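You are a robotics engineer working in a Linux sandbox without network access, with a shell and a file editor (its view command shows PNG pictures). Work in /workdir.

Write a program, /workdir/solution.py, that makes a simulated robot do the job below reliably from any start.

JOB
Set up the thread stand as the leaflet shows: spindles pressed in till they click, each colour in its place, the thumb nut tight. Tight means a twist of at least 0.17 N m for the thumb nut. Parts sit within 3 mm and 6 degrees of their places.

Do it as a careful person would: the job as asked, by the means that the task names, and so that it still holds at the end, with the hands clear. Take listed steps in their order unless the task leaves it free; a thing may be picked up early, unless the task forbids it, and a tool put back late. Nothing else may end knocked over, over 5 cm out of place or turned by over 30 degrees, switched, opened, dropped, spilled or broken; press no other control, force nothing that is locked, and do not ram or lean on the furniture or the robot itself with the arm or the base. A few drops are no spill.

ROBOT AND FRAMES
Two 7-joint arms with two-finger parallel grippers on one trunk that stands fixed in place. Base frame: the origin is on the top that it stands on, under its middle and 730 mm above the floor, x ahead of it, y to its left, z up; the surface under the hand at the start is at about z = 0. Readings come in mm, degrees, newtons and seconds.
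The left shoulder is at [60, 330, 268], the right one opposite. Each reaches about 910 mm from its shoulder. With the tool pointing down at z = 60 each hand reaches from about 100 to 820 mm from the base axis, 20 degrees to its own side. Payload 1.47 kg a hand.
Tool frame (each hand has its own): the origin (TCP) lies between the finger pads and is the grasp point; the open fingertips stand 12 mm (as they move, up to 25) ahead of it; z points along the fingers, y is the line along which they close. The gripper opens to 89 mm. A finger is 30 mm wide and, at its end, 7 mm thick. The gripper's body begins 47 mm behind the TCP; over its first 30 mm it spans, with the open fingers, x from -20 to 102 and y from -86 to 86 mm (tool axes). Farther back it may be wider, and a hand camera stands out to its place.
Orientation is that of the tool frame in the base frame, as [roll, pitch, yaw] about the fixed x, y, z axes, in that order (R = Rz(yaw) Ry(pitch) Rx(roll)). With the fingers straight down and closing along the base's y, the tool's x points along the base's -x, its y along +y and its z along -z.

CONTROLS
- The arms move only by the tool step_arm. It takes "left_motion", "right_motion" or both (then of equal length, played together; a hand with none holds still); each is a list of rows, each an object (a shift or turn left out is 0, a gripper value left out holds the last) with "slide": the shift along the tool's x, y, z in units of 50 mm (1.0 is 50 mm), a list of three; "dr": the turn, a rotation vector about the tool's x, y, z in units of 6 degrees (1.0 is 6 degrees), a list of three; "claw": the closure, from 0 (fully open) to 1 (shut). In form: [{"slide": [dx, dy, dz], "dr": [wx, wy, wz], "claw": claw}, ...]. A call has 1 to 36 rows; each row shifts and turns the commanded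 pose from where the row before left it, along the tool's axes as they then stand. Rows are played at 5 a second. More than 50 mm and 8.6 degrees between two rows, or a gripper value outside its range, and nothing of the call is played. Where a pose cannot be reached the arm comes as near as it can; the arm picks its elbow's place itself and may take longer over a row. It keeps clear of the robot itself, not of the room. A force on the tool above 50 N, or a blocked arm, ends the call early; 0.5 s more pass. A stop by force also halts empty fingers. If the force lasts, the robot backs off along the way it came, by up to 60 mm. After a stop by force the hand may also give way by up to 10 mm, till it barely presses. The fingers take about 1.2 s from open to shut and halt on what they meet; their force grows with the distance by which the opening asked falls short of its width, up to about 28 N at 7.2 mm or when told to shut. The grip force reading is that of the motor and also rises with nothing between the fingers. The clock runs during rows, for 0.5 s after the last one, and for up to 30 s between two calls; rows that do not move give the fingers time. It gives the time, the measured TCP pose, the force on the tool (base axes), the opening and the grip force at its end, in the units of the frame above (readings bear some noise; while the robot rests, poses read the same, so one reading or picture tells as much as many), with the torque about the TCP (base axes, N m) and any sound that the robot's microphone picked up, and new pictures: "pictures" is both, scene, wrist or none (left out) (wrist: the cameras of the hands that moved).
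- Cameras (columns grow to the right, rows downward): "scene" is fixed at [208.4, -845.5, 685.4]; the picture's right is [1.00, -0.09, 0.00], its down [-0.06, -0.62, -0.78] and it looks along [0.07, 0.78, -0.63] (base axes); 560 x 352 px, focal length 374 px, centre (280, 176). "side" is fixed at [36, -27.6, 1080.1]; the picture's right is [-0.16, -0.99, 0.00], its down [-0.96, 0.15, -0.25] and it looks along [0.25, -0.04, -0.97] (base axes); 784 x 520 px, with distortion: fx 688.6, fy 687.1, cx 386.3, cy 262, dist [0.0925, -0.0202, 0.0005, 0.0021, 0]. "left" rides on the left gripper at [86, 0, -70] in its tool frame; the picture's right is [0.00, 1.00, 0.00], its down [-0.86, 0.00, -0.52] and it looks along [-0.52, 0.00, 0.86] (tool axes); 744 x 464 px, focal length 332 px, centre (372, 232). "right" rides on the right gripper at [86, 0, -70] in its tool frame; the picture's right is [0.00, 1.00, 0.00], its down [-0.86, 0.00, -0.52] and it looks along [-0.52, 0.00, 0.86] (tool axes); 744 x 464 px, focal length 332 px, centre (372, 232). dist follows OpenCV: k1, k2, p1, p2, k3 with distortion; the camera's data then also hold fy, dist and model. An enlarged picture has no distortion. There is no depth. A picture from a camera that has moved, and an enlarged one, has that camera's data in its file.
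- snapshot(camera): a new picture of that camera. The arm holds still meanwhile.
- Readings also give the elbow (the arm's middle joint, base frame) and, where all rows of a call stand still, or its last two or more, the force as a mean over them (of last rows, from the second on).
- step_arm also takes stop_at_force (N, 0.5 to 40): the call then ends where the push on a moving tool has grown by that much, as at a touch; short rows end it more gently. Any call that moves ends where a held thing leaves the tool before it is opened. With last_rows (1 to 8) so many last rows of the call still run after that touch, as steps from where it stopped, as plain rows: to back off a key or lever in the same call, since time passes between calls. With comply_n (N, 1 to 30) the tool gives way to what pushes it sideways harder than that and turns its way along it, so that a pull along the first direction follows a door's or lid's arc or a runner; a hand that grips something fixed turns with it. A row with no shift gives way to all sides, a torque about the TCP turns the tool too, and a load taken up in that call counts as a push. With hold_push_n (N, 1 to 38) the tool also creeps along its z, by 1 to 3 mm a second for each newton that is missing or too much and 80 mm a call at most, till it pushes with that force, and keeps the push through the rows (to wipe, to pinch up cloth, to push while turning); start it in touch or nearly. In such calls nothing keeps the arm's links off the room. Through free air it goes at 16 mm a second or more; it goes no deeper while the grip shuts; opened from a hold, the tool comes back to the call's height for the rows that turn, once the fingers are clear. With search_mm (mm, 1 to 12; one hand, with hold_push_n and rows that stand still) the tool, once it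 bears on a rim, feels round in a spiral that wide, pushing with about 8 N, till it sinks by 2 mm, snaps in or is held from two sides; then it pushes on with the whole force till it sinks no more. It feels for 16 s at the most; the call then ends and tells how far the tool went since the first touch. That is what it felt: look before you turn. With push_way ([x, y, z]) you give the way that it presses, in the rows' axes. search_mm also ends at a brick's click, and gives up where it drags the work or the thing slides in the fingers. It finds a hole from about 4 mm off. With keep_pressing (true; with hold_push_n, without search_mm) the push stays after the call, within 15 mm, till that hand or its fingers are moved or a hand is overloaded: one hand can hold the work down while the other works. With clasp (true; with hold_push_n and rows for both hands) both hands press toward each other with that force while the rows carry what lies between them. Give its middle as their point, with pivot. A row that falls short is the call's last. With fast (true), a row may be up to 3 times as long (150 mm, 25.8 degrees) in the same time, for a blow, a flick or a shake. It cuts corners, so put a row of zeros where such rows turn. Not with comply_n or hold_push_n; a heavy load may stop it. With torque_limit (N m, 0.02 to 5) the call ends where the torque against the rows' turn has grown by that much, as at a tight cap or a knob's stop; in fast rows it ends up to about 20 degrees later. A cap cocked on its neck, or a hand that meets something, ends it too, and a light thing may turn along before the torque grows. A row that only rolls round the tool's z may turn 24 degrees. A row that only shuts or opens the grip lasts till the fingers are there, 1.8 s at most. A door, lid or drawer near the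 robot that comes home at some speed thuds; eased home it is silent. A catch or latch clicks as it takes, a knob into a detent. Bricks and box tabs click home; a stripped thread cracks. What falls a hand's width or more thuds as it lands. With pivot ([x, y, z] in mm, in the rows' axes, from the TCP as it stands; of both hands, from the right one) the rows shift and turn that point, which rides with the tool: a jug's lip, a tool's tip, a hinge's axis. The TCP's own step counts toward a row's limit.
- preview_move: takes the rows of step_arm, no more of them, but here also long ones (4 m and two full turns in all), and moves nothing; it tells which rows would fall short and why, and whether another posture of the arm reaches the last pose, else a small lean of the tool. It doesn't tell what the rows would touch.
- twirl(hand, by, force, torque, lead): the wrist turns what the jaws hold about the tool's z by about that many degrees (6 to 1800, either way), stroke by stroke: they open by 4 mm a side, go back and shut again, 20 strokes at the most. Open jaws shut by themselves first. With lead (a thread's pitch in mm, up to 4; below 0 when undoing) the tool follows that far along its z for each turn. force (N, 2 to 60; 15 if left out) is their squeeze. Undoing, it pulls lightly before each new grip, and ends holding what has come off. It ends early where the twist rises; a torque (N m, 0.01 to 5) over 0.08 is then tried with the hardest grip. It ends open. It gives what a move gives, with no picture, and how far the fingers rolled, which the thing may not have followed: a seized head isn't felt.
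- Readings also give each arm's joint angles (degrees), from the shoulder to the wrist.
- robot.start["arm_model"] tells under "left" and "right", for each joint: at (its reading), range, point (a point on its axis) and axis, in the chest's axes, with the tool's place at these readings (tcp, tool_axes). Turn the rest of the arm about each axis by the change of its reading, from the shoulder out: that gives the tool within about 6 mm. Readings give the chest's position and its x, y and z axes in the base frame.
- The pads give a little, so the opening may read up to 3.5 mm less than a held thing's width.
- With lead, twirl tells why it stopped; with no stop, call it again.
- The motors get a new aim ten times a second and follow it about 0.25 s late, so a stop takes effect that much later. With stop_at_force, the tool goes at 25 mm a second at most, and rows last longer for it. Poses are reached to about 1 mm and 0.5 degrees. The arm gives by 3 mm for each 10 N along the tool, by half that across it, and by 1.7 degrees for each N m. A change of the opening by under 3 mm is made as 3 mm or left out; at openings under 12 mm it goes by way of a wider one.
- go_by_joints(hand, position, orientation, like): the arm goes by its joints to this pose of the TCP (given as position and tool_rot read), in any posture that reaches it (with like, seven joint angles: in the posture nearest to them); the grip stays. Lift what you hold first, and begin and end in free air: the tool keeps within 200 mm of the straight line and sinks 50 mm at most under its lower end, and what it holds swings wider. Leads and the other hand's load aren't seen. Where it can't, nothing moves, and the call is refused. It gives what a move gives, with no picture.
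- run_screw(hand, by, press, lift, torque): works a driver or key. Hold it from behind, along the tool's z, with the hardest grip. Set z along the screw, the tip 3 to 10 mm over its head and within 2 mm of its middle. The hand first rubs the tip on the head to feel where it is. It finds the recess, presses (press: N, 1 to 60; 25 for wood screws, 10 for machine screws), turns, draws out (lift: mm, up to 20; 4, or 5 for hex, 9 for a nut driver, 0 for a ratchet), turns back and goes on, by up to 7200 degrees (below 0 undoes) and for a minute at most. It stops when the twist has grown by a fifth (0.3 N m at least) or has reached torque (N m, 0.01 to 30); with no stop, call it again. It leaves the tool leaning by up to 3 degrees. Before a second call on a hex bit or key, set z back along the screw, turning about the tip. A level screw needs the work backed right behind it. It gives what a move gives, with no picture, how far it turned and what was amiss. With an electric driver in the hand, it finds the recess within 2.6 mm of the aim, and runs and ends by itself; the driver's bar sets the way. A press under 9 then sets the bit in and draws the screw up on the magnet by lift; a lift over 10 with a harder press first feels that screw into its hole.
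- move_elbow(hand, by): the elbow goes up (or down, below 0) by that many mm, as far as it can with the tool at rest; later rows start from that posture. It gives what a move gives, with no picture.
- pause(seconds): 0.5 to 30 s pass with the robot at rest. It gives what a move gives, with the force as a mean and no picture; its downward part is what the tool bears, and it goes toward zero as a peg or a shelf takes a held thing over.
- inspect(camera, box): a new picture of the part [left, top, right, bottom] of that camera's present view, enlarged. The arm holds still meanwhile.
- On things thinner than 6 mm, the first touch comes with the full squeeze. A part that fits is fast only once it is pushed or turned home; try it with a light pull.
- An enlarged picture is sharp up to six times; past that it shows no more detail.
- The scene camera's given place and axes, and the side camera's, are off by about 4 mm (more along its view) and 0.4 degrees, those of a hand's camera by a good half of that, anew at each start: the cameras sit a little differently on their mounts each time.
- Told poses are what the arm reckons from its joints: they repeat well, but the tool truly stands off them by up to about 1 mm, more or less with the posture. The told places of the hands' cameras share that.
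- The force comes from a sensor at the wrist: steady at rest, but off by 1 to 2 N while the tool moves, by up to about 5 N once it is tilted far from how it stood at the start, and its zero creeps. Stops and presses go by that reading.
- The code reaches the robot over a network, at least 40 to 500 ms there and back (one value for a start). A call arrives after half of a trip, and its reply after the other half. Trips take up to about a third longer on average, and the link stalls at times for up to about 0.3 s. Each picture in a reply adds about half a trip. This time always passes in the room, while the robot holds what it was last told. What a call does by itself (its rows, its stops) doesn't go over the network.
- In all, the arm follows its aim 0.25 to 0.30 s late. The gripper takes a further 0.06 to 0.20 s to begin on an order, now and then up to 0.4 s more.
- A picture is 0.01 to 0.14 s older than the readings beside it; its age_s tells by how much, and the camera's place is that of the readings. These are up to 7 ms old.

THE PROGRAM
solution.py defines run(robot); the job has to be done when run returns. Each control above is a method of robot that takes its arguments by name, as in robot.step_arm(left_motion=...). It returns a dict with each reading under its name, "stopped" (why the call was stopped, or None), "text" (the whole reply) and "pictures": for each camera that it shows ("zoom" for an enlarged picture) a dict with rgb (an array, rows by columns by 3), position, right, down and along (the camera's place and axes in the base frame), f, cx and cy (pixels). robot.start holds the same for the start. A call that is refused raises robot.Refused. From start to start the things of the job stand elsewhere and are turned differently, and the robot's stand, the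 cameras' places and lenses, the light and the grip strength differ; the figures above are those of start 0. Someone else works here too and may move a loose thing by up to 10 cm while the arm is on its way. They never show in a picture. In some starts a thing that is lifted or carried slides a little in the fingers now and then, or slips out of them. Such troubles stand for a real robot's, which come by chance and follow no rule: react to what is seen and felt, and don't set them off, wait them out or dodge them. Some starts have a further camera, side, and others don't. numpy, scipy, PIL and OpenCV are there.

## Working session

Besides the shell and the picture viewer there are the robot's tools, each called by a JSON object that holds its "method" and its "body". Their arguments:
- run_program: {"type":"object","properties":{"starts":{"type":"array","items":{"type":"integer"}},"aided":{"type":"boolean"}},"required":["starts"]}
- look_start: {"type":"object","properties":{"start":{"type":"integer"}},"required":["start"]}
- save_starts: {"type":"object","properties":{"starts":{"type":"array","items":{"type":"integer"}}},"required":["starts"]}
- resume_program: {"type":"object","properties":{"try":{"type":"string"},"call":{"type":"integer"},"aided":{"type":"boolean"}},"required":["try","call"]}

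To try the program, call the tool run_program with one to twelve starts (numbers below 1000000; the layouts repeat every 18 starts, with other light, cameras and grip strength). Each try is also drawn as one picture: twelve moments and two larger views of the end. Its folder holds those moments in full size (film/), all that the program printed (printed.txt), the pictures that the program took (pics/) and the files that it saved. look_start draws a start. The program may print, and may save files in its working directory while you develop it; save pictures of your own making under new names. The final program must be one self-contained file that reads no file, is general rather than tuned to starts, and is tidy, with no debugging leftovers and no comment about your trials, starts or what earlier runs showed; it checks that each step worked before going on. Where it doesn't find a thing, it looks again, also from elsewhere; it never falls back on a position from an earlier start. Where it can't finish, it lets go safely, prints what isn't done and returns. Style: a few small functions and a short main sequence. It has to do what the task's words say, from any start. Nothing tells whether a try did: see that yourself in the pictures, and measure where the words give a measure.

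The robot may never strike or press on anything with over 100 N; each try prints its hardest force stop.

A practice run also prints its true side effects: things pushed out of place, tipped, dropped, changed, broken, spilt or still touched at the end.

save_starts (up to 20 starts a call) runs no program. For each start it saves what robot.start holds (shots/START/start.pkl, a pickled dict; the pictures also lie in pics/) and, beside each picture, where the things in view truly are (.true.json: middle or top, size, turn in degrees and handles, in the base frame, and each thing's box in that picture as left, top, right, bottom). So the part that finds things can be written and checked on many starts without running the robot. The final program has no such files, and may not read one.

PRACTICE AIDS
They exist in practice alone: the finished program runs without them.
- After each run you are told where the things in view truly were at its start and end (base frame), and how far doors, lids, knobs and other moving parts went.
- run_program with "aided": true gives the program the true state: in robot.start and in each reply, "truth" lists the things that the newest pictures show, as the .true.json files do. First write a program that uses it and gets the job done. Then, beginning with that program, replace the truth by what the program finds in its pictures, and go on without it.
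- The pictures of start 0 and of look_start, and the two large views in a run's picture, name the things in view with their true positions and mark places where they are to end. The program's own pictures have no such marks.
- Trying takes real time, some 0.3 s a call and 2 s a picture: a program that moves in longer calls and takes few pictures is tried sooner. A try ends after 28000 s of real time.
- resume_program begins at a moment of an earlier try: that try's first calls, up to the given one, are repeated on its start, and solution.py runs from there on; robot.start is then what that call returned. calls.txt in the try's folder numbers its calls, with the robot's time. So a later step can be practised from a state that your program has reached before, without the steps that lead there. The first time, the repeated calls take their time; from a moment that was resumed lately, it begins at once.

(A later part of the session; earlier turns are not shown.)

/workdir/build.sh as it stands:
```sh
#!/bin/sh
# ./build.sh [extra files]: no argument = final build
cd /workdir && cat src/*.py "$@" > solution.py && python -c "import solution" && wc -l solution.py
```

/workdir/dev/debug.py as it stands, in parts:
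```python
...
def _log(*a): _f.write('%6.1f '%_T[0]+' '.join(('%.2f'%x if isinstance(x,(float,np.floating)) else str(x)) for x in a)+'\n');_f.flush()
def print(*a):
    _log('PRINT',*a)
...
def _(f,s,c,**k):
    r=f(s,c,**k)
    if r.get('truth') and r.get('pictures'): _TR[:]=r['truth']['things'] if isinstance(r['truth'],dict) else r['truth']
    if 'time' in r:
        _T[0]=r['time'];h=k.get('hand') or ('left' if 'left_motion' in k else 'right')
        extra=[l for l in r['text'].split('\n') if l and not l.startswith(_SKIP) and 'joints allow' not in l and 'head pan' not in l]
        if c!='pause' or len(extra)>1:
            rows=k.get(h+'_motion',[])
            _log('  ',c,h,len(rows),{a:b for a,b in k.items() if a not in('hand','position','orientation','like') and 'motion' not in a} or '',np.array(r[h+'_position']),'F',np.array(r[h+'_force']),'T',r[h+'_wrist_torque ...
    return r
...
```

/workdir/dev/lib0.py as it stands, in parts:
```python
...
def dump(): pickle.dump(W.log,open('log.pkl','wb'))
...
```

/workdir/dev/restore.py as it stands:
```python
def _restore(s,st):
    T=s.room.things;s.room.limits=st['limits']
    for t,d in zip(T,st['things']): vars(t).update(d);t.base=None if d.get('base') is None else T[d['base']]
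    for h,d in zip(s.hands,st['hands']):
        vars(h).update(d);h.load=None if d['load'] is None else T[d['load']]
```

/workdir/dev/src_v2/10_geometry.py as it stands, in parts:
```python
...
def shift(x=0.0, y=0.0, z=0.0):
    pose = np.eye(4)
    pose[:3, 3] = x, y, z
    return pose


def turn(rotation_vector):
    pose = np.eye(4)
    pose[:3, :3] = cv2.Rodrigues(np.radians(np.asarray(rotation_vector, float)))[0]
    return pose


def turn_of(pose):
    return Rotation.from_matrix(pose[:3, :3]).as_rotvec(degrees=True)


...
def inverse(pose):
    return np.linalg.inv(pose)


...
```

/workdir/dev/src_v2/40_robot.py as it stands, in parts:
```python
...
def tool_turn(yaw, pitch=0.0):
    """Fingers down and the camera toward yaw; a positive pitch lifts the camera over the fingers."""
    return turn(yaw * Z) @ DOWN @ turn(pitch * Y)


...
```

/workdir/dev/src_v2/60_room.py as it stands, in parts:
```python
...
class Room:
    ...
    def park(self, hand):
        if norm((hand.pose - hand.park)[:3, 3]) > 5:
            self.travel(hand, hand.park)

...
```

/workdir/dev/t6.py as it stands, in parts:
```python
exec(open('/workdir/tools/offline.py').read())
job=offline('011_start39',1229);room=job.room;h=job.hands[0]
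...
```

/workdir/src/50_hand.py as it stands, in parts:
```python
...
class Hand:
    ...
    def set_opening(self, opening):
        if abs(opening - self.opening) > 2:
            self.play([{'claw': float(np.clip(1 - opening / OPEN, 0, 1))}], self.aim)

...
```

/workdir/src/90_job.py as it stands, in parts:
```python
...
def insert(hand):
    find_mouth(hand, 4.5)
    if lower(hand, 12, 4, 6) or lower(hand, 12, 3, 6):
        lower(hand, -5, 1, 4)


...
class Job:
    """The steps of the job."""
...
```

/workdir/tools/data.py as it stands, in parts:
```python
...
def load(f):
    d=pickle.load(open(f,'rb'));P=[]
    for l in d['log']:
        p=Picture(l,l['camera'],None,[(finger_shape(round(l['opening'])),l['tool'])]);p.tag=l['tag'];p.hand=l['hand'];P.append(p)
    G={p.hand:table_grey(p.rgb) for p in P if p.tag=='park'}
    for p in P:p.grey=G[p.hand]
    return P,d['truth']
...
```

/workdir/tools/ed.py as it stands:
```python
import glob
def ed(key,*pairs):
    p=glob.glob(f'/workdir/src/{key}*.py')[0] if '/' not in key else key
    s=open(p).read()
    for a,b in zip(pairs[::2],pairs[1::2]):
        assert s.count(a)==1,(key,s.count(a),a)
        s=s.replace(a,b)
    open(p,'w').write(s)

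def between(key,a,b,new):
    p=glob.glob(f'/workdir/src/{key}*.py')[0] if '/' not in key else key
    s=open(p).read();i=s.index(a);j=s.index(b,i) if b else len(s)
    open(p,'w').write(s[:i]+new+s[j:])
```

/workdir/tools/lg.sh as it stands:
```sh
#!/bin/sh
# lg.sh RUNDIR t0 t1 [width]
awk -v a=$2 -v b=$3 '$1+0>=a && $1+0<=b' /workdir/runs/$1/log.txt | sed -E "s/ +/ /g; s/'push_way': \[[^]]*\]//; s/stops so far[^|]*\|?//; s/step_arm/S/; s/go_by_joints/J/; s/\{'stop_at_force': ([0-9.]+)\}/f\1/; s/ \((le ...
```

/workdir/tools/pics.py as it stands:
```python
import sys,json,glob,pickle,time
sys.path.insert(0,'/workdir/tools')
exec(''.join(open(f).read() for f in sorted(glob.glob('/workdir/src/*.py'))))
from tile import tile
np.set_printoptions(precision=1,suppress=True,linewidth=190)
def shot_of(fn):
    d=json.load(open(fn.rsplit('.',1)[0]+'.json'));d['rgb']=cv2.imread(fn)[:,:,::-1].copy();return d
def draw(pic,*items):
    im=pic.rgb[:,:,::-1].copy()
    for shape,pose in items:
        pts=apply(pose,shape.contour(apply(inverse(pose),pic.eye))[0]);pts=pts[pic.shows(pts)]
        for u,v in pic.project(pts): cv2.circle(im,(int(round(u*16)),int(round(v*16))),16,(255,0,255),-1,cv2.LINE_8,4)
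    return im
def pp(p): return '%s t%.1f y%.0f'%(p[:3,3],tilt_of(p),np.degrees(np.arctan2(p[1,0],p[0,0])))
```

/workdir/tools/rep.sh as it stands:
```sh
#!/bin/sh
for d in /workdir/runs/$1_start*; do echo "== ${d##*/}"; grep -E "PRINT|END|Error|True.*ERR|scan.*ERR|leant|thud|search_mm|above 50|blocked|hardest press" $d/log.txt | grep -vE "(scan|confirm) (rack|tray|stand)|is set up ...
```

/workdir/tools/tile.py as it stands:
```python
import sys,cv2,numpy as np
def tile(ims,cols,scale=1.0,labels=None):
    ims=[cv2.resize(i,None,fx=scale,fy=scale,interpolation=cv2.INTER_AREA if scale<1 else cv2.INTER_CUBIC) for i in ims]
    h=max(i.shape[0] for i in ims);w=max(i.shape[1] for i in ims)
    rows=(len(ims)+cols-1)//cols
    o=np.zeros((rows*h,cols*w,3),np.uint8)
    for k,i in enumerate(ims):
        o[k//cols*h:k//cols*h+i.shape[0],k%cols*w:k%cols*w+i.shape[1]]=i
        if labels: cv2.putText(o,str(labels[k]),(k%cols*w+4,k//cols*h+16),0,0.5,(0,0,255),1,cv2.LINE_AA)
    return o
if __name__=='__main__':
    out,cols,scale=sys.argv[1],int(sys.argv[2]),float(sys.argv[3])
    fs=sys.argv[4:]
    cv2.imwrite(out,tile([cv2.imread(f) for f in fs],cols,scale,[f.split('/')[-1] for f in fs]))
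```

```bash
cd /workdir && for d in runs/015_start*; do grep -B1 -A1 search_mm $d/log.txt | grep -E "lower|search" | sed -E "s/\{'hold.*first touch//; s/ +/ /g; s/\|.*//" | sed "s/^/${d##*_}/" | paste - - - | cut -c1-220; done; echo; grep -h " lower" runs/015_start*/log.txt | sed -E 's/^ *[0-9.]+ +lower (red|blue|yellow|left|middle|right) /lower /; s/^ *[0-9.]+ +//' | python -c "
import sys,re,collections,numpy as np
D=collections.defaultdict(list)
for l in sys.stdin:
    m=re.match(r'lower (.*) (True|False) \[(.*)\]',l);D[m[1],m[2]].append([float(x) for x in m[3].split()])
np.set_printoptions(precision=1,suppress=True,linewidth=200)
for k in sorted(D):
    a=np.array(D[k]);print(k,len(a),'xy rms',np.sqrt((a[:,:2]**2).mean()).round(2),'z',np.sort(a[:,2]) if len(a)<12 else np.percentile(a[:,2],[0,10,50,90,100]))
"
```

```text
start36 220.6 lower red bobbin (8, 1, 3.5) False [-0.4 -0.6 14.4]	start36 225.8 step_arm right 2 : [-0.3, -0.6, -13.9] 	start36 225.8 lower red bobbin (12, 4, 6) True [-0.9 -0.9 0.3]
start36 445.0 lower left cone holder (81, 1, 3.5) False [-0.1 -0.3 85.7]	start36 454.1 step_arm left 2 : [-0.5, 1.0, -61.2]	start36 493.7 lower middle cone holder (81, 1, 3.5) False [ 0.2 -0.5 85.9]
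start36 504.2 step_arm left 2 : [-0.8, 0.7, -65.4]	start36 550.5 lower right cone holder (81, 1, 3.5) False [ 0.2 -0.3 85.8]	start36 559.6 step_arm left 2 : [-0.4, 0.4, -62.0]
start37 451.3 lower middle cone holder (81, 1, 3.5) False [ 0.5 -0.1 85.2]	start37 460.1 step_arm left 2 : [-0.1, 1.2, -60.4]	
start40 202.1 lower red bobbin (8, 1, 3.5) False [ 0.3 0.1 13.5]	start40 207.1 step_arm right 2 : [-0.6, -0.9, -13.8] 	start40 207.1 lower red bobbin (12, 4, 6) True [ 1.4 0. -0.5]
start40 252.2 lower blue bobbin (8, 1, 3.5) False [-0.2 -0. 12.4]	start40 256.1 step_arm right 2 : [-1.2, 0.5, -13.3] 	start40 256.1 lower blue bobbin (12, 4, 6) True [-0.1 -1.1 -0.7]
start40 472.6 lower middle cone holder (81, 1, 3.5) False [ 0.7 0.2 85.4]	start40 485.2 step_arm left 2 {'hold_push_n': 4, 'search_mm': 3, 'push_way': [0.0017453283658983092, 0.00349064609865885, 0.9999923845803574]} [18
start40 541.0 step_arm left 2 : [-0.3, 1.0, -57.8]		
start41 197.2 lower red bobbin (8, 1, 3.5) False [ 0.2 0.1 13.8]	start41 201.8 step_arm right 2 : [-0.4, -0.7, -13.5] 	start41 201.8 lower red bobbin (12, 4, 6) True [-0.1 -1. -0.1]
start41 248.5 lower blue bobbin (8, 1, 3.5) False [-0.1 -0.3 13.2]	start41 254.4 step_arm right 2 : [-1.1, 0.1, 0.0] 	start41 254.4 lower blue bobbin (12, 4, 6) True [-0.8 -0.3 0.1]
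start41 464.8 lower left cone holder (81, 1, 3.5) False [ 0.4 -0.6 85.7]	start41 477.4 step_arm left 2 {'hold_push_n': 4, 'search_mm': 3, 'push_way': [-0.0069812602979615525, -0.0034905663505109367, 0.9999695385116513]} 
start42 339.7 lower left spindle (5, 1, 3.5) False [-0.2 0.6 8.5]	start42 357.9 step_arm left 2 : [0.6, -1.9, -0.7]	start42 357.9 lower left spindle (12, 4, 6) True [-0.3 2.1 -0.4]
start46 245.2 lower left spindle (5, 1, 3.5) False [0. 0.4 9. ]	start46 263.4 step_arm left 2 : [-1.8, -0.4, -0.5]	start46 263.4 lower left spindle (12, 4, 6) True [ 0.8 0.6 -0.6]
start48 173.6 lower red bobbin (8, 1, 3.5) False [-0.1 0.6 12.6]	start48 177.4 step_arm right 2 : [0.0, -0.5, -12.8] 	start48 177.4 lower red bobbin (12, 4, 6) True [-0. 1. -0.3]
start48 355.4 lower left cone holder (81, 1, 3.5) False [ 0.1 0. 85.1]	start48 363.8 step_arm left 2 : [-0.3, 0.1, -63.7] 	start48 398.2 lower middle cone holder (81, 1, 3.5) False [ 0.1 0.2 85.4]
start48 406.8 step_arm left 2 : [-0.4, 0.6, -62.4] 		
start53 233.8 lower blue bobbin (8, 1, 3.5) False [-0.5 0.3 13.4]	start53 237.9 step_arm right 2 : [0.1, -0.9, -12.4] 	start53 237.9 lower blue bobbin (12, 4, 6) True [-0.2 1.5 0.7]
start53 397.9 lower left cone holder (81, 1, 3.5) False [ 0. 0.5 84.7]	start53 410.5 step_arm left 2 {'hold_push_n': 4, 'search_mm': 3, 'push_way': [-0.006981260297961553, 0.00698109016957277, 0.9999512620046522]} [272.4
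start53 439.1 lower middle cone holder (81, 1, 3.5) False [ 0.1 0.3 85.2]	start53 448.0 step_arm left 2 : [-0.4, 0.4, -60.6] 	

('bobbin (-5, 1, 4)', 'False') 18 xy rms 0.5 z [-0.7 -0.4 -0.1  0.6  1. ]
('bobbin (12, 4, 6)', 'True') 18 xy rms 0.57 z [-0.7 -0.4  7.9  8.8  9. ]
('bobbin (8, 1, 3.5)', 'False') 7 xy rms 0.33 z [12.4 12.6 13.2 13.4 13.5 13.8 14.4]
('bobbin (8, 1, 3.5)', 'True') 11 xy rms 0.28 z [6.7 7.8 8.  8.  8.2 8.4 8.4 8.6 8.7 9.  9. ]
('cone (-5, 1, 4)', 'False') 27 xy rms 0.54 z [-0.2  0.2  0.6  0.9  0.9]
('cone (12, 4, 6)', 'True') 27 xy rms 0.45 z [11.  11.5 12.4 12.8 13. ]
('cone (81, 1, 3.5)', 'True') 27 xy rms 0.32 z [80.3 80.5 81.  81.7 82.2]
('cone holder (-5, 1, 4)', 'False') 27 xy rms 0.34 z [-0.5 -0.3  0.2  0.6  5.8]
('cone holder (12, 4, 6)', 'True') 27 xy rms 0.31 z [ 5.5 10.8 11.9 12.6 13.3]
('cone holder (81, 1, 3.5)', 'False') 11 xy rms 0.35 z [84.7 85.1 85.2 85.2 85.4 85.4 85.5 85.7 85.7 85.8 85.9]
('cone holder (81, 1, 3.5)', 'True') 16 xy rms 0.27 z [80.1 80.5 81.  81.4 81.4]
('guide bar (-5, 1, 4)', 'False') 9 xy rms 0.54 z [0.1 0.3 0.8 0.9 1.2 1.2 1.2 1.9 9.1]
('guide bar (11, 1, 3.5)', 'True') 9 xy rms 0.25 z [10.4 10.5 10.6 11.1 11.3 11.6 11.6 11.6 11.7]
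('guide bar (12, 4, 6)', 'True') 9 xy rms 0.25 z [10.4 10.5 10.6 11.1 11.3 11.6 11.6 11.6 11.7]
('mast (-5, 1, 4)', 'False') 9 xy rms 0.29 z [-1.  -0.8 -0.4 -0.2 -0.   0.2  0.3  0.3  0.3]
('mast (12, 4, 6)', 'True') 9 xy rms 0.25 z [11.1 11.3 11.5 11.7 11.9 12.  12.  12.4 12.6]
('mast (23, 1, 3.5)', 'True') 9 xy rms 0.34 z [22.8 23.  23.  23.  23.1 23.2 23.3 23.4 23.4]
('spindle (-5, 1, 4)', 'False') 27 xy rms 0.43 z [-0.6 -0.1  0.7  1.2  1.5]
('spindle (12, 4, 6)', 'True') 27 xy rms 0.42 z [-0.6  4.3  4.9  5.3  5.6]
('spindle (5, 1, 3.5)', 'False') 2 xy rms 0.37 z [8.5 9. ]
('spindle (5, 1, 3.5)', 'True') 25 xy rms 0.28 z [4.2 4.6 4.9 5.4 5.6]
('thumb nut (3, 1, 3.5)', 'False') 8 xy rms 0.37 z [5.9 6.2 6.5 6.5 6.6 7.  7.1 7.1]
```

```bash
cd /workdir && tools/rep.sh 015 30 150 | awk '/start53/{f=1} f'; grep -n "thumb nut" runs/015_start53/log.txt | cut -c1-200 | head -20; tools/lg.sh 015_start51 20 60 | grep -vE "^ [0-9.]+ [SJ] "
```

```text
== 015_start53
x237.9 step_arm right 2 SEARCH [156.1 20.3 45.2] the right tool went since the first touch: [0.1, -0.9, -12.4] | stops so far: 1, the hardest at 50 N 
x410.5 step_arm left 2 SEARCH [272.4 -10. 80.7] stops so far: 2, the hardest at 50 N
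x448.0 step_arm left 2 SEARCH [198.1 -19.3 100.2] the left tool went since the first touch: [-0.4, 0.4, -60.6] | stops so far: 2, the hardest at 50 N
x462.5 the thumb nut is not where it was.
x11  759.0 the thumb nut is not between the fingers.
x4  959.3 go_by_joints was refused: it found no way there; nothing moved.
x969.7 Giving up: too many tries have failed. thumb nut
x971.9 END cpu 271.78
45:  54.3   search thumb nut [270.5 250.7  19.7] 2.1s 0.70 [161.6 330.   27.4] t25.0 y42
65:  54.3  scan thumb nut [152.2 331.5   8. ] t0.0 y-180 err [ 1.2 -0.5 -0.4] tilt 0
337: 462.5 PRINT Trying again: the thumb nut is not where it was.
343: 468.7  confirm thumb nut True [151.5 332.    8. ] t0.0 y-180 err [ 0.5 -0.  -0.4] tilt 0
519: 743.4 PLAN thumb nut [151.5 332.    8. ] t0.0 y-180 0.3s NONE
520: 743.4 PLAN thumb nut [151.5 332.    8. ] t0.0 y-180 1.3s left pitch -30 [ 7.5 -0.  32.1] w 23 costs 0.92 0.78 [ -5. -28.   0. 170.   1.  67.   2.]
525: 752.7  confirm thumb nut True [152.1 332.1   8. ] t0.0 y8 err [ 1.1  0.1 -0.5] tilt 0
531: 759.0 PRINT Trying again: the thumb nut is not between the fingers.
536: 763.5  confirm thumb nut True [151.9 332.    8. ] t0.0 y8 err [ 0.9 -0.  -0.4] tilt 0
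537: 763.5 PLAN thumb nut [151.9 332.    8. ] t0.0 y8 0.3s NONE
538: 763.5 PLAN thumb nut [151.9 332.    8. ] t0.0 y8 2.5s left pitch -30 [ 7.5 -0.  32.1] w 23 costs 0.92 0.83 [ -3. -28.   0. 170.   1.  67.   1.]
542: 771.5  confirm thumb nut True [152.3 332.2   8. ] t0.0 y4 err [ 1.3  0.2 -0.5] tilt 0
548: 778.7 PRINT Trying again: the thumb nut is not between the fingers.
553: 783.3  confirm thumb nut True [148.5 333.    8. ] t0.0 y4 err [ 0.5 -0.  -0.4] tilt 0
554: 783.3 PLAN thumb nut [148.5 333.    8. ] t0.0 y4 0.3s NONE
555: 783.3 PLAN thumb nut [148.5 333.    8. ] t0.0 y4 2.1s left pitch -30 [ 7.5 -0.  32.1] w 23 costs 0.92 0.88 [  0. -29.   0. 171.  -1.  68.  -1.]
559: 791.1  confirm thumb nut True [149.6 333.1   8. ] t0.0 y-2 err [ 1.6  0.1 -0.5] tilt 0
565: 797.0 PRINT Trying again: the thumb nut is not between the fingers.
570: 801.7  confirm thumb nut True [148.6 333.4   8. ] t0.0 y-2 err [ 0.6  0.4 -0.4] tilt 0
571: 801.7 PLAN thumb nut [148.6 333.4   8. ] t0.0 y-2 0.3s NONE
 24.9 search stand [ 330. -197.9 0. ] 1.3s 0.90 [282. 10.1 0. ] t0.0 y-180
 24.9 fit 5 candidates STAND ag 0.76 [279.7 13.8 -1.3] t0.1 y179 moved [-2.3 3.8 -1.3] turned [-0.1 -0. -1.1] 0.4s
 24.9 fit 6 candidates STAND ag 0.76 [279.7 13.8 -1.3] t0.1 y179 moved [-2.3 3.8 -1.3] turned [-0.1 -0. -1.1] 0.4s
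 24.9 fit 7 candidates STAND ag 0.77 [279.6 14. -1.4] t0.1 y179 moved [ 1.6 -0. -1.4] turned [-0.1 -0. 4.1] 0.4s
 24.9 fit 8 candidates STAND ag 0.75 [279.6 13.9 -1.4] t0.1 y179 moved [-2.4 -0.1 -1.4] turned [-0.1 -0. -6.4] 0.4s
 24.9 search tray [ 330. -197.9 0. ] 0.9s 0.58 [ 322. -205.9 0. ] t0.0 y-2
 24.9 fit 9 candidates TRAY ag 0.74 [ 324. -210.7 0.1] t0.0 y-0 moved [ 2. -4.8 0.1] turned [ 0. -0. 2.2] 0.2s
 24.9 fit 10 candidates TRAY ag 0.74 [ 324. -210.8 0.1] t0.0 y-0 moved [ 2. -0.8 0.1] turned [ 0. -0. 2.2] 0.2s
 24.9 fit 11 candidates TRAY ag 0.64 [ 321.8 -210.8 0. ] t0.0 y0 moved [-0.2 -0.8 0. ] turned [ 0. -0. -2.2] 0.3s
 24.9 fit 12 candidates TRAY ag 0.44 [ 317.7 -193.3 -0. ] t0.0 y-90 moved [-0.3 0.6 -0. ] turned [ 0. 0. -0.1] 0.2s
 24.9 scan stand [279.6 14. -1.4] t0.1 y179 err [-2.4 0. 0.6] tilt 0
 24.9 scan tray [ 324. -210.7 0.1] t0.0 y-0 ERR [ -1. -550.7 -10.9] tilt 0
 34.7 search rack [330. 198.1 0. ] 1.8s 0.82 [330. 342.1 0. ] t0.0 y2
 34.7 fit 13 candidates RACK ag 0.44 [326.9 341.5 0.5] t0.0 y0 moved [-3.1 -0.6 0.5] turned [ 0. 0. -2.1] 0.3s
 34.7 fit 14 candidates RACK ag 0.44 [326.9 341.5 0.5] t0.0 y0 moved [-3.1 -0.6 0.5] turned [ 0. 0. -2.1] 0.3s
 34.7 fit 15 candidates RACK ag 0.46 [327.2 341.5 0.5] t0.0 y-0 moved [-2.8 -0.5 0.5] turned [ 0. -0. 2.2] 0.3s
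 34.7 fit 16 candidates RACK ag 0.43 [327.7 342.6 0.1] t0.0 y2 moved [1.7 0.5 0.1] turned [ 0. 0. -4.8] 0.3s
 34.7 scan rack LOST 
 42.2 search rack [330. 198.1 0. ] 1.7s 0.73 [330. 342.1 0. ] t0.0 y2
 42.2 fit 17 candidates RACK ag 0.43 [327.8 343.1 0.1] t0.0 y2 moved [-2.2 1. 0.1] turned [-0. 0. -0.5] 0.2s
 42.2 fit 18 candidates RACK ag 0.49 [326.1 340.6 1.1] t0.0 y-1 moved [ 0.1 -1.5 1.1] turned [-0. 0. 1.7] 0.3s
 42.2 fit 19 candidates RACK ag 0.49 [329.1 342. -0.1] t0.0 y-0 moved [ 3.1 -0. -0.1] turned [-0. 0. -2.4] 0.2s
 42.2 fit 20 candidates RACK ag 0.48 [326.3 339.8 0.6] t0.0 y-0 moved [ 4.3 -2.2 0.6] turned [-0. -0. -7.2] 0.3s
 42.2 scan rack LOST 
 50.9 search rack [330. 198.1 0. ] 1.7s 0.83 [330. 342.1 0. ] t0.0 y2
 50.9 fit 21 candidates RACK ag 0.53 [327.6 341.5 0.6] t0.0 y-0 moved [-2.4 -0.6 0.6] turned [ 0. 0. -2.3] 0.2s
 50.9 fit 22 candidates RACK ag 0.53 [327.6 341.5 0.6] t0.0 y-0 moved [-2.4 -0.6 0.6] turned [ 0. 0. -2.3] 0.3s
 50.9 fit 23 candidates RACK ag 0.52 [327.5 341. 1.1] t0.0 y-0 moved [ 1.5 -1.1 1.1] turned [0. 0. 2.] 0.2s
 50.9 fit 24 candidates RACK ag 0.52 [327.9 341.6 0.4] t0.0 y0 moved [ 1.9 -0.5 0.4] turned [ 0. 0. -6.6] 0.3s
 50.9 scan rack LOST 
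 50.9 PRINT Giving up: the rack is nowhere to be seen. Not fitted: red bobbin, blue bobbin, left spindle, middle spindle, right spindle, left cone holder, middle cone holder, right cone holder, red co
 50.9 END cpu 18.66
```

```bash
cd /workdir && tools/lg.sh 015_start53 743 764 260;  tools/lg.sh 015_start53 950 972 200 | head -12; echo; tools/lg.sh 015_start45 130 180 260 | grep -v " fit "| tail -16; tools/rep.sh 015 30 150 | awk '/start45/{f=1} /start46/{f=0} f'
```

```text
 743.4 fit 163 confirm BAR ag 0.90 [204.1 -69.7 199.4] t0.7 y-173 moved [ 0.4 -0.4 -0.1] turned [-0.4 0.8 0.4] 0.3s
 743.4 fit 164 confirm BAR ag 0.89 [204.2 -69.7 199.8] t0.6 y-173 moved [ 0.4 -1.2 -1.6] turned [-0.2 0.6 0.1] 0.3s
 743.4 confirm guide bar True [204.1 -69.7 199.3] t0.0 y-173 err [ 0.6 -0.3 -1.7] tilt 0 offset [-0.4 0.4 -0.1] t0.4 y0
 743.4 PLAN thumb nut [151.5 332. 8. ] t0.0 y-180 0.3s NONE
 743.4 PLAN thumb nut [151.5 332. 8. ] t0.0 y-180 1.3s left pitch -30 [ 7.5 -0. 32.1] w 23 costs 0.92 0.78 [ -5. -28. 0. 170. 1. 67. 2.]
 748.5 J right 0 [ 304.9 -502.5 379.6] F [ 0.1 0.6 -0.2] T [-0.09, 0.02, -0.02] o 28.10 [-35. -44. 0. 132. 0. 80. -0.] 
 749.9 S left 1 [349.3 407.3 380. ] F [0. 0.8 0.6] T [-0.12, 0.03, -0.03] o 30.70 
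 751.6 J left 0 [180.2 335.6 75.3] F [0.2 0.2 0.6] T [-0.04, 0.01, 0.02] o 30.70 [ -5. -28. 0. 170. 1. 67. 2.] 
 752.7 fit 165 confirm NUT ag 0.95 [151.6 332.1 7.8] t0.4 y8 moved [ 0.1 0.1 -0.2] turned [-0. 0.4 0. ] 0.3s
 752.7 confirm thumb nut True [152.1 332.1 8. ] t0.0 y8 err [ 1.1 0.1 -0.5] tilt 0
 754.0 S left 1 [174.6 335.2 62.1] F [0. 0. 0.8] T [-0.02, -0.02, 0.01] o 30.70 
 755.4 S left 7 f5 [170.1 334.6 55. ] F [0.3 0. 0.7] T [0.0, 0.01, 0.0] o 30.70 left hand out of reach, approached as far as the arm can: row 4 (row 4: the arm would meet the robot's body; short by 4.0 mm and 0.0 degrees) | 
 756.8 S left 1 [170.1 334.6 54.9] F [0.2 0.1 0.7] T [-0.01, 0.0, 0.01] o 0.00 
 758.2 S left 1 [170.1 334.6 54.9] F [0.2 0.1 0.7] T [-0.01, -0.01, 0.0] o 30.70 
 759.0 S left 1 [181.8 336. 74.3] F [0.1 0.3 0.5] T [-0.03, -0.01, 0.02] o 30.70 
 759.0 PRINT Trying again: the thumb nut is not between the fingers.
 760.8 J left 0 [216.4 332.9 197. ] F [0.3 0.5 0.5] T [-0.08, 0.04, 0.0] o 30.70 [ -1. -74. 0. 170. 0. 84. 0.] 
 762.4 S left 1 [216.6 332.9 197.1] F [0.3 0.5 0.7] T [-0.08, 0.05, 0.0] o 88.80 
 763.5 fit 166 confirm NUT ag 0.84 [151.9 331.9 8.3] t1.1 y8 moved [-0. -0.2 0.3] turned [-0.1 1.1 -0.1] 0.3s
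 763.5 fit 167 confirm NUT ag 0.84 [151.9 331.9 8.3] t1.1 y8 moved [-0. -0.2 0.3] turned [-0.1 1.1 -0.1] 0.2s
 763.5 confirm thumb nut True [151.9 332. 8. ] t0.0 y8 err [ 0.9 -0. -0.4] tilt 0
 763.5 PLAN thumb nut [151.9 332. 8. ] t0.0 y8 0.3s NONE
 763.5 PLAN thumb nut [151.9 332. 8. ] t0.0 y8 2.5s left pitch -30 [ 7.5 -0. 32.1] w 23 costs 0.92 0.83 [ -3. -28. 0. 170. 1. 67. 1.]
 951.0 S left 1 [213.8 334.4 196.6] F [0. 0.2 0.2] T [-0.05, 0.01, 0.0] o 30.50 
 952.9 J left 0 [187. 340.5 69.9] F [ 0. -0.1 0.5] T [0.02, -0.01, -0.01] o 30.50 [ -8. -25. 0. 170. 2. 65. 2.] 
 954.0 fit 198 confirm NUT ag 0.96 [148.9 333.3 7.7] t0.2 y11 moved [ 0.2 -0. -0.3] turned [ 0. 0.2 -0. ] 0.3s
 954.0 confirm thumb nut True [149.6 333.4 8. ] t0.0 y11 err [ 1.6 0.4 -0.5] tilt 0
 955.3 S left 1 [180.1 339.1 57.6] F [ 0.4 -0.2 0.7] T [0.04, -0.01, -0.02] o 30.50 
 957.1 S left 6 f5 [168.5 337. 37.8] F [ 0.1 -0.1 0.6] T [0.01, -0.02, -0.01] o 30.50 
 958.3 S left 1 [168.6 337.1 37.8] F [ 0.2 -0.2 0.7] T [0.01, -0.02, 0.0] o 23.30 
 959.3 S left 6 [168.5 337.1 43.9] F [-0.3 -0.3 -1. ] T [0.04, -0.04, -0.03] o 23.30 left hand out of reach, approached as far as the arm can: row 2 (row 2: the arm would meet the robot's body; short 
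 959.3 PRINT Trying again: J was refused: it found no way there; nothing moved.
 959.3 PRINT Trying again: J was refused: it found no way there; nothing moved.
 959.3 PRINT Trying again: J was refused: it found no way there; nothing moved.
 959.3 PRINT Trying again: J was refused: it found no way there; nothing moved.

 139.2 scan blue bobbin [ 135.3 -434.8 0. ] t0.0 y-180 err [-1.7 -0.8 -0.2] tilt 0
 139.2 PLAN red bobbin [ 150.1 -367.2 8. ] t0.0 y-180 19.0s right pitch -45 [16.2 -0. 26.3] w 21 costs 2.00 1.48 [-52. -8. 0. 162. 11. 71. 7.]
 163.2 S right 1 [ 314.3 -285.2 220.9] F [0.5 0.3 0.2] T [-0.05, 0.07, 0.0] o 29.20 
 165.5 J right 0 [ 164. -398.3 226.3] F [0.5 0.7 0.4] T [-0.11, 0.02, 0.08] o 29.20 [-53. -31. 0. 149. 10. 106. 12.] 
 167.0 J right 0 [ 163.6 -398.9 65. ] F [0.3 0.6 0.4] T [-0.11, 0.0, 0.05] o 29.20 [-52. -8. 0. 162. 11. 71. 7.] 
 168.1 confirm red bobbin True [ 152. -366.4 8. ] t0.0 y-66 err [ 0. 0.6 -0.2] tilt 0
 169.6 S right 1 [ 161.4 -388. 55. ] F [0.2 0.6 0.1] T [-0.08, -0.01, 0.04] o 29.20 
 170.4 S right 6 f5 [ 161.2 -388.3 54.9] F [0. 0.2 0.3] T [-0.06, -0.03, 0.01] o 29.20 right hand out of reach, approached as far as the arm can: row 1 (row 1: the arm would meet the robot's body; short by 4.0 mm and 0.0 degrees)
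 171.8 S right 1 [ 161.2 -388.3 54.8] F [0.4 0.4 0.1] T [-0.06, 0.01, 0.06] o 0.00 
 173.2 S right 1 [ 161.2 -388.3 54.8] F [0.1 0.5 0.2] T [-0.08, -0.02, 0.03] o 28.80 
 174.1 S right 1 [ 165.8 -397.3 65. ] F [0.3 0.3 0.8] T [-0.11, -0.02, 0.04] o 28.80 
 174.1 PRINT Trying again: the red bobbin is not between the fingers.
 176.2 J right 0 [ 211.6 -391.1 190.4] F [0. 0.6 0.2] T [-0.11, -0.01, -0.01] o 28.80 [-22. -72. 0. 170. -0. 82. -0.] 
 177.8 S right 1 [ 211.7 -391.1 190.4] F [0. 0.7 0.3] T [-0.11, 0.0, -0.01] o 88.80 
 178.8 confirm red bobbin True [ 151.6 -367. 8. ] t0.0 y-66 err [-0.4 -0. -0.2] tilt 0
 178.8 PLAN red bobbin [ 151.6 -367. 8. ] t0.0 y-66 21.3s right pitch -45 [16.2 -0. 26.3] w 21 costs 2.00 1.56 [-50. -8. 0. 161. 11. 71. 7.]
== 015_start45
x10  174.1 the red bobbin is not between the fingers.
x513.8 go_by_joints was refused: it found no way there; nothing moved.
x541.9 the red bobbin is not between the fingers.
x577.1 the red bobbin is not where it was.
x602.3 go_by_joints was refused: it found no way there; nothing moved.
x2  624.1 the red bobbin is not between the fingers.
x652.8 Giving up: too many tries have failed. red bobbin
x656.9 END cpu 375.00
```

```bash
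cd /workdir && cat > dev/exp_prev.py <<'EOF'


def _rows(poses):
    rows=[]
    for a,b in zip(poses,poses[1:]):
        s=inverse(a)@b;rows.append({'slide':(s[:3,3]/50).tolist(),'dr':(turn_of(s)/6).tolist()})
    return rows
def run(robot):
    job=Job(robot);h=job.hands[1]
    for hand in job.hands[::-1]: job.room.park(hand)
    out=[]
    for head in (0,-50):
      for yaw,pitch in ((0,0),(0,-15),(0,-30),(0,-45),(0,-60),(170,30),(170,45),(170,60),(170,90),(60,-45),(120,45),(-120,45),(-110,75)):
        for z in (10,45):
            d=turn(head*Z)[:3,0]
            def at(r,z=z): return shift(*(h.chain.shoulder*(X+Y)+r*d+z*Z))@tool_turn(head+yaw,pitch)@shift(z=-25)
            rs=np.arange(230,59,-5.)
            t=_t.time()
            try: r=robot.preview_move(right_motion=_rows([h.pose,at(260,100)]+[at(r) for r in rs]))
            except robot.Refused as e: _log('refused',e);continue
            out.append((head,yaw,pitch,z,{k:v for k,v in r.items() if k!='pictures'}))
            _log(head,yaw,pitch,z,'%.1fs'%(_t.time()-t),r['text'][:600].replace('\n',' | '))
    _pk.dump(out,open('prev.pkl','wb'))
EOF
./build.sh dev/debug.py dev/exp_prev.py
```

```text
1739 solution.py
```

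{"method": "run_program", "body": {"starts": [26], "aided": true}}

```text
start 26: the program ran to its end; ended at 15 s after 56 calls; force stops 0; side effects: none; picture: runs/016_start26/film.png
truly, at the start (base frame, mm): thread stand base middle [311.0, 24.0, 25.0], turned 3.0 degrees; cone holder middle [351.0, 375.0, 25.0], turned -7.0 degrees; red thread cone middle [311.0, -258.0, 47.0], turned -165.0 degrees; cone holder middle [267.0, 220.0, 25.0], turned 53.0 degrees; yellow thread cone middle [290.0, -359.0, 47.0], turned -60.0 degrees; cone holder middle [368.0, 171.0, 21.0], turned 91.0 degrees; blue thread cone middle [355.0, -183.0, 47.0], turned -76.0 degrees; red bobbin middle [222.0, -357.0, 14.0], turned -113.0 degrees; blue bobbin middle [246.0, -185.0, 14.0], turned 146.0 degrees; mast middle [405.0, 340.0, 107.0], turned -90.0 degrees; thread guide bar middle [425.0, -272.0, 25.0], turned -89.0 degrees; spindle middle [310.0, 355.0, 58.0], turned -90.0 degrees; spindle middle [310.0, 290.0, 58.0], turned -90.0 degrees; spindle middle [310.0, 225.0, 58.0], turned -90.0 degrees; thumb nut middle [366.0, 232.0, 19.0], turned 8.0 degrees; leaflet middle [580.0, 15.0, 133.0], turned -90.0 degrees
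truly, at the end (base frame, mm): thread stand base middle [311.0, 24.0, 25.0], turned 3.0 degrees; cone holder middle [351.0, 375.0, 25.0], turned -7.0 degrees; red thread cone middle [311.0, -258.0, 47.0], turned -165.0 degrees; cone holder middle [267.0, 220.0, 25.0], turned 53.0 degrees; yellow thread cone middle [290.0, -359.0, 47.0], turned -60.0 degrees; cone holder middle [368.0, 171.0, 21.0], turned 91.0 degrees; blue thread cone middle [355.0, -183.0, 47.0], turned -76.0 degrees; red bobbin middle [222.0, -357.0, 14.0], turned -113.0 degrees; blue bobbin middle [246.0, -185.0, 14.0], turned 146.0 degrees; mast middle [405.0, 340.0, 107.0], turned -90.0 degrees; thread guide bar middle [425.0, -272.0, 25.0], turned -89.0 degrees; spindle middle [310.0, 355.0, 58.0], turned -90.0 degrees; spindle middle [310.0, 290.0, 58.0], turned -90.0 degrees; spindle middle [310.0, 225.0, 58.0], turned -90.0 degrees; thumb nut middle [366.0, 232.0, 19.0], turned 8.0 degrees; parts board middle [325.0, 290.0, 21.0], turned -90.0 degrees
```

```bash
cd /workdir && python - <<'EOF'
import pickle,re
O=pickle.load(open('runs/016_start26/prev.pkl','rb'))
print(O[4][4].keys()); print(O[4][4]['text'][:900])
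for head,yaw,pitch,z,r in O:
    m=re.findall(r'row (\d+): ([^;]*);',r['text'])
    print(head,yaw,pitch,z,[(230-5*(int(a)-2),b[:34]) for a,b in m][:2] or r['text'][:60],end=' || ' if z==10 else '\n')
EOF
tail -3 runs/016_start26/log.txt | cut -c1-60
```

```text
dict_keys(['stopped', 'text', 'right hand would fall short', 'truth'])
right hand would fall short: row 35, 36 (row 35: the arm would meet the robot's body; short by 4.0 mm and 0.0 degrees; no clear posture reaches the last pose from here)
0 0 0 10 [(170, "the arm would meet the robot's bod")] || 0 0 0 45 [(155, 'joint 2, 4 at its end (1 is at the')]
0 0 -15 10 [(100, "the arm would meet the robot's bod")] || 0 0 -15 45 [(90, "the arm would meet the robot's bod")]
0 0 -30 10 [(65, "the arm would meet the robot's bod")] || 0 0 -30 45 [(70, "the arm would meet the robot's bod")]
0 0 -45 10 [(60, "the arm would meet the robot's bod")] || 0 0 -45 45 [(60, "the arm would meet the robot's bod")]
0 0 -60 10 every row is in reach || 0 0 -60 45 every row is in reach
0 170 30 10 [(110, "the arm would meet the robot's bod")] || 0 170 30 45 [(105, "the arm would meet the robot's bod")]
0 170 45 10 [(75, "the arm would meet the robot's bod")] || 0 170 45 45 [(70, "the arm would meet the robot's bod")]
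0 170 60 10 [(60, "the arm would meet the robot's bod")] || 0 170 60 45 [(65, "the arm would meet the robot's bod")]
0 170 90 10 every row is in reach || 0 170 90 45 every row is in reach
0 60 -45 10 [(115, "the arm would meet the robot's bod")] || 0 60 -45 45 [(120, "the arm would meet the robot's bod")]
0 120 45 10 [(115, "the arm would meet the robot's bod")] || 0 120 45 45 [(120, "the arm would meet the robot's bod")]
0 -120 45 10 [(115, "the arm would meet the robot's bod")] || 0 -120 45 45 [(120, "the arm would meet the robot's bod")]
0 -110 75 10 [(95, "the arm would meet the robot's bod")] || 0 -110 75 45 [(120, "the arm would meet the robot's bod")]
-50 0 0 10 [(170, 'joint 4 at its end (1 is at the sh')] || -50 0 0 45 [(155, 'joint 2, 4 at its end (1 is at the')]
-50 0 -15 10 [(100, "the arm would meet the robot's bod")] || -50 0 -15 45 [(90, "the arm would meet the robot's bod")]
-50 0 -30 10 [(65, "the arm would meet the robot's bod")] || -50 0 -30 45 [(70, "the arm would meet the robot's bod")]
-50 0 -45 10 [(60, "the arm would meet the robot's bod")] || -50 0 -45 45 [(65, "the arm would meet the robot's bod")]
-50 0 -60 10 every row is in reach || -50 0 -60 45 [(60, "the arm would meet the robot's bod")]
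-50 170 30 10 [(105, "the arm would meet the robot's bod")] || -50 170 30 45 [(100, "the arm would meet the robot's bod")]
-50 170 45 10 [(70, "the arm would meet the robot's bod")] || -50 170 45 45 [(65, "the arm would meet the robot's bod")]
-50 170 60 10 every row is in reach || -50 170 60 45 every row is in reach
-50 170 90 10 every row is in reach || -50 170 90 45 every row is in reach
-50 60 -45 10 [(115, "the arm would meet the robot's bod")] || -50 60 -45 45 [(115, "the arm would meet the robot's bod")]
-50 120 45 10 [(105, "the arm would meet the robot's bod")] || -50 120 45 45 [(110, "the arm would meet the robot's bod")]
-50 -120 45 10 [(115, "the arm would meet the robot's bod")] || -50 -120 45 45 [(115, "the arm would meet the robot's bod")]
-50 -110 75 10 [(100, "the arm would meet the robot's bod")] || -50 -110 75 45 [(120, "the arm would meet the robot's bod")]
   7.8 -50 -120 45 45 1.0s right hand would fall short: row 
   7.8 -50 -110 75 10 0.9s right hand would fall short: row 
   7.8 -50 -110 75 45 0.9s right hand would fall short: row 
```

```bash
cd /workdir && python - <<'EOF'
import sys;sys.path.insert(0,'/workdir/tools')
from ed import *
ed('dev/exp_prev.py',"    out=[]\n","    out=[];h.set_opening(29)\n","for z in (10,45)","for z in (10,25,45,80)","rs=np.arange(230,59,-5.)","rs=np.arange(150,47,-3.)","(0,0),(0,-15),(0,-30)","(0,-30)",",(120,45),(-120,45),(-110,75))",",(-110,75))","for head in (0,-50)","for head in (0,-33,30)")
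EOF
./build.sh dev/debug.py dev/exp_prev.py
```

```text
1739 solution.py
```

{"method": "resume_program", "body": {"try": "016_start26", "call": 1}}

```text
start 26: the program ran to its end; ended at 24 s after 113 calls; force stops 0; side effects: none; picture: runs/017_start26/film.png
truly, at the start (base frame, mm): thread stand base middle [311.0, 24.0, 25.0], turned 3.0 degrees; cone holder middle [351.0, 375.0, 25.0], turned -7.0 degrees; red thread cone middle [311.0, -258.0, 47.0], turned -165.0 degrees; cone holder middle [267.0, 220.0, 25.0], turned 53.0 degrees; yellow thread cone middle [290.0, -359.0, 47.0], turned -60.0 degrees; cone holder middle [368.0, 171.0, 21.0], turned 91.0 degrees; blue thread cone middle [355.0, -183.0, 47.0], turned -76.0 degrees; red bobbin middle [222.0, -357.0, 14.0], turned -113.0 degrees; blue bobbin middle [246.0, -185.0, 14.0], turned 146.0 degrees; mast middle [405.0, 340.0, 107.0], turned -90.0 degrees; thread guide bar middle [425.0, -272.0, 25.0], turned -89.0 degrees; spindle middle [310.0, 355.0, 58.0], turned -90.0 degrees; spindle middle [310.0, 290.0, 58.0], turned -90.0 degrees; spindle middle [310.0, 225.0, 58.0], turned -90.0 degrees; thumb nut middle [366.0, 232.0, 19.0], turned 8.0 degrees; leaflet middle [580.0, 15.0, 133.0], turned -90.0 degrees
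truly, at the end (base frame, mm): thread stand base middle [311.0, 24.0, 25.0], turned 3.0 degrees; cone holder middle [351.0, 375.0, 25.0], turned -7.0 degrees; red thread cone middle [311.0, -258.0, 47.0], turned -165.0 degrees; cone holder middle [267.0, 220.0, 25.0], turned 53.0 degrees; yellow thread cone middle [290.0, -359.0, 47.0], turned -60.0 degrees; cone holder middle [368.0, 171.0, 21.0], turned 91.0 degrees; blue thread cone middle [355.0, -183.0, 47.0], turned -76.0 degrees; red bobbin middle [222.0, -357.0, 14.0], turned -113.0 degrees; blue bobbin middle [246.0, -185.0, 14.0], turned 146.0 degrees; mast middle [405.0, 340.0, 107.0], turned -90.0 degrees; thread guide bar middle [425.0, -272.0, 25.0], turned -89.0 degrees; spindle middle [310.0, 355.0, 58.0], turned -90.0 degrees; spindle middle [310.0, 290.0, 58.0], turned -90.0 degrees; spindle middle [310.0, 225.0, 58.0], turned -90.0 degrees; thumb nut middle [366.0, 232.0, 19.0], turned 8.0 degrees; parts board middle [325.0, 290.0, 21.0], turned -90.0 degrees
```

```bash
cd /workdir && python - <<'EOF'
import pickle,re
O=pickle.load(open('runs/017_start26/prev.pkl','rb'))
for head,yaw,pitch,z,r in O:
    m=re.findall(r'row (\d+): ([^;]*);',r['text'])
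    if z==10: print('\n',head,yaw,pitch,end=': ')
    print([(150-3*(int(a)-2),b[:8]) for a,b in m][0] if m else '-',end=' ')
EOF
```

```text
 0 0 -30: (81, 'the arm ') (90, 'the arm ') (93, 'the arm ') (93, 'the arm ') 
 0 0 -45: (75, 'the arm ') (87, 'the arm ') (87, 'the arm ') (87, 'the arm ') 
 0 0 -60: (69, 'the arm ') (87, 'the arm ') (87, 'the arm ') (84, 'the arm ') 
 0 170 30: (108, 'the arm ') (108, 'the arm ') (102, 'the arm ') (99, 'the arm ') 
 0 170 45: (78, 'the arm ') (93, 'the arm ') (93, 'the arm ') (90, 'the arm ') 
 0 170 60: (72, 'the arm ') (90, 'the arm ') (90, 'the arm ') (87, 'the arm ') 
 0 170 90: - (81, 'the arm ') (81, 'the arm ') (81, 'the arm ') 
 0 60 -45: (96, 'the arm ') (105, 'the arm ') (105, 'the arm ') (102, 'the arm ') 
 0 -110 75: (84, 'the arm ') (102, 'the arm ') (102, 'the arm ') (102, 'the arm ') 
 -33 0 -30: (81, 'the arm ') (90, 'the arm ') (90, 'the arm ') (90, 'the arm ') 
 -33 0 -45: (75, 'the arm ') (87, 'the arm ') (87, 'the arm ') (87, 'the arm ') 
 -33 0 -60: (66, 'the arm ') (84, 'the arm ') (84, 'the arm ') (81, 'the arm ') 
 -33 170 30: (108, 'the arm ') (108, 'the arm ') (102, 'the arm ') (99, 'the arm ') 
 -33 170 45: (75, 'the arm ') (87, 'the arm ') (87, 'the arm ') (87, 'the arm ') 
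 -33 170 60: (66, 'the arm ') (84, 'the arm ') (84, 'the arm ') (81, 'the arm ') 
 -33 170 90: - (78, 'the arm ') (78, 'the arm ') (78, 'the arm ') 
 -33 60 -45: (96, 'the arm ') (102, 'the arm ') (102, 'the arm ') (102, 'the arm ') 
 -33 -110 75: (84, 'the arm ') (102, 'the arm ') (102, 'the arm ') (102, 'the arm ') 
 30 0 -30: (81, 'the arm ') (90, 'the arm ') (90, 'the arm ') (90, 'the arm ') 
 30 0 -45: (75, 'the arm ') (87, 'the arm ') (87, 'the arm ') (87, 'the arm ') 
 30 0 -60: (69, 'the arm ') (84, 'the arm ') (84, 'the arm ') (84, 'the arm ') 
 30 170 30: (105, 'the arm ') (105, 'the arm ') (102, 'the arm ') (114, 'the arm ') 
 30 170 45: (78, 'the arm ') (93, 'the arm ') (93, 'the arm ') (90, 'the arm ') 
 30 170 60: (72, 'the arm ') (90, 'the arm ') (90, 'the arm ') (87, 'the arm ') 
 30 170 90: - (81, 'the arm ') (81, 'the arm ') (81, 'the arm ') 
 30 60 -45: (93, 'the arm ') (102, 'the arm ') (102, 'the arm ') (99, 'the arm ') 
 30 -110 75: (78, 'the arm ') (99, 'the arm ') (99, 'the arm ') (99, 'the arm ') 
```

```bash
cd /workdir && cat tools/offline.py; tools/lg.sh 015_start43 100 180 200 | grep -v " fit "| grep -E "scan|PLAN| J " | uniq | head -24; python tools/tile.py /tmp/t.png 2 1 runs/015_start43/film/11_*.png runs/015_start45/film/00_*.png; python -c "
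from PIL import Image;print(Image.open('/tmp/t.png').size)"
```

```text
exec(open('/workdir/tools/pics.py').read());exec(open('/workdir/dev/restore.py').read())
class FakeRobot:
    class Refused(Exception): pass
    def __init__(s,run,start): s.run,s.start=run,start
    def snapshot(s,camera): return {'text':'','pictures':{camera:shot_of(f'/workdir/runs/{s.run}/pics/000_{camera}.png')}}
def offline(run,t):
    D=pickle.load(open(f'/workdir/runs/{run}/states.pkl','rb'))
    st=min(D['states'],key=lambda s:abs(s['time']-t))
    job=Job(FakeRobot(run,D['start']));_restore(job,st);job.link.readings=st['readings'];return job
 100.5 J right 0 [ 226.6 -102.1 214.6] F [ 1.7 -0.5 -1. ] T [0.12, 0.2, 0.1] o 88.70 [ 54. -64. 0. 173. 0. 46. -0.] 
 104.2 J right 0 [265.6 15.5 180.5] F [-1. -0.7 0.1] T [0.1, -0.15, 0.03] o 88.70 [ 61. 2. 0. 121. -4. 72. -11.] 
 108.1 J right 0 [175. -60.6 203.4] F [-0.3 -0.5 -0.3] T [0.06, -0.04, 0.01] o 88.70 [ 67. -34. 0. 152. -0. 63. -87.] 
 115.1 J right 0 [ 352.7 -377.6 320.1] F [ 0.4 0.2 -0.2] T [-0.03, 0.06, -0.02] o 88.70 [ -9. -47. 0. 143. -0. 72. 0.] 
 116.3 scan guide bar [ 380.9 -372.1 21.2] t1.3 y-93 err [-0.6 -0.6 0.1] tilt 0
 116.3 scan blue cone [ 226.2 -283.3 8. ] t0.0 y-179 err [-1.8 -0.3 0. ] tilt 0
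 116.3 scan yellow cone [ 153.9 -276.8 5.7] t13.2 y-97 err [-2. -0.3 -0.3] tilt 14
 116.3 scan red cone [ 269.6 -366.5 8. ] t0.0 y178 err [-1.4 -0.5 0. ] tilt 0
 116.3 scan blue bobbin [ 153.9 -347.5 4.2] t29.4 y-119 err [-2.9 -0.2 -0.8] tilt 29
 116.3 scan red bobbin [ 210.3 -350.8 8. ] t0.0 y180 err [-1.7 -0.8 -0.2] tilt 0
 116.3 PLAN red bobbin [ 210.3 -350.8 8. ] t0.0 y180 56.5s left pitch -15 [14.1 -0. 29.8] w 21 costs 2.91 2.55 [ 46. 68. 55. 59. -38. 69. 111.]
 176.7 J right 0 [ 305.5 -502.6 380.4] F [ 0.2 -0.2 -0.5] T [0.01, 0.03, -0.01] o 88.70 [-35. -44. 0. 132. -0. 80. 0.] 
 178.4 PLAN red bobbin [ 210.3 -350.8 8. ] t0.0 y180 53.8s left pitch -15 [14.1 -0. 29.8] w 21 costs 2.91 2.62 [ 46. 68. 55. 59. -38. 69. 111.]
 178.4 PLAN red bobbin [ 210.3 -350.8 8. ] t0.0 y180 54.6s left pitch -15 [14.1 -0. 29.8] w 21 costs 2.91 2.71 [ 46. 68. 55. 59. -38. 69. 111.]
 178.4 PLAN red bobbin [ 210.3 -350.8 8. ] t0.0 y180 53.1s left pitch -15 [14.1 -0. 29.8] w 21 costs 2.91 2.63 [ 46. 68. 55. 59. -38. 69. 111.]
 178.4 PLAN red bobbin [ 210.3 -350.8 8. ] t0.0 y180 55.8s left pitch -15 [14.1 -0. 29.8] w 21 costs 2.91 2.63 [ 46. 68. 55. 59. -38. 69. 111.]
 178.4 PLAN red bobbin [ 210.3 -350.8 8. ] t0.0 y180 55.8s left pitch -15 [14.1 -0. 29.8] w 21 costs 2.91 2.79 [ 46. 68. 55. 59. -38. 69. 111.]
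 178.4 PLAN red bobbin [ 210.3 -350.8 8. ] t0.0 y180 57.0s left pitch -15 [14.1 -0. 29.8] w 21 costs 2.91 2.95 [ 46. 68. 55. 59. -38. 69. 111.]
 178.4 PLAN red bobbin [ 210.3 -350.8 8. ] t0.0 y180 56.2s left pitch -15 [14.1 -0. 29.8] w 21 costs 2.91 3.43 [ 46. 68. 55. 59. -38. 69. 111.]
 178.4 PLAN red bobbin [ 210.3 -350.8 8. ] t0.0 y180 56.3s left pitch -15 [14.1 -0. 29.8] w 21 costs 2.91 2.71 [ 46. 68. 55. 59. -38. 69. 111.]
 178.4 PLAN red bobbin [ 210.3 -350.8 8. ] t0.0 y180 54.6s left pitch -15 [14.1 -0. 29.8] w 21 costs 2.91 3.27 [ 46. 68. 55. 59. -38. 69. 111.]
 178.4 PLAN red bobbin [ 210.3 -350.8 8. ] t0.0 y180 53.8s left pitch -15 [14.1 -0. 29.8] w 21 costs 2.91 3.35 [ 46. 68. 55. 59. -38. 69. 111.]
 178.4 PLAN red bobbin [ 210.3 -350.8 8. ] t0.0 y180 55.3s left pitch -15 [14.1 -0. 29.8] w 21 costs 2.91 3.90 [ 46. 68. 55. 59. -38. 69. 111.]
 178.4 PLAN red bobbin [ 210.3 -350.8 8. ] t0.0 y180 55.7s left pitch -15 [14.1 -0. 29.8] w 21 costs 2.91 4.27 [ 46. 68. 55. 59. -38. 69. 111.]
(1280, 400)
```

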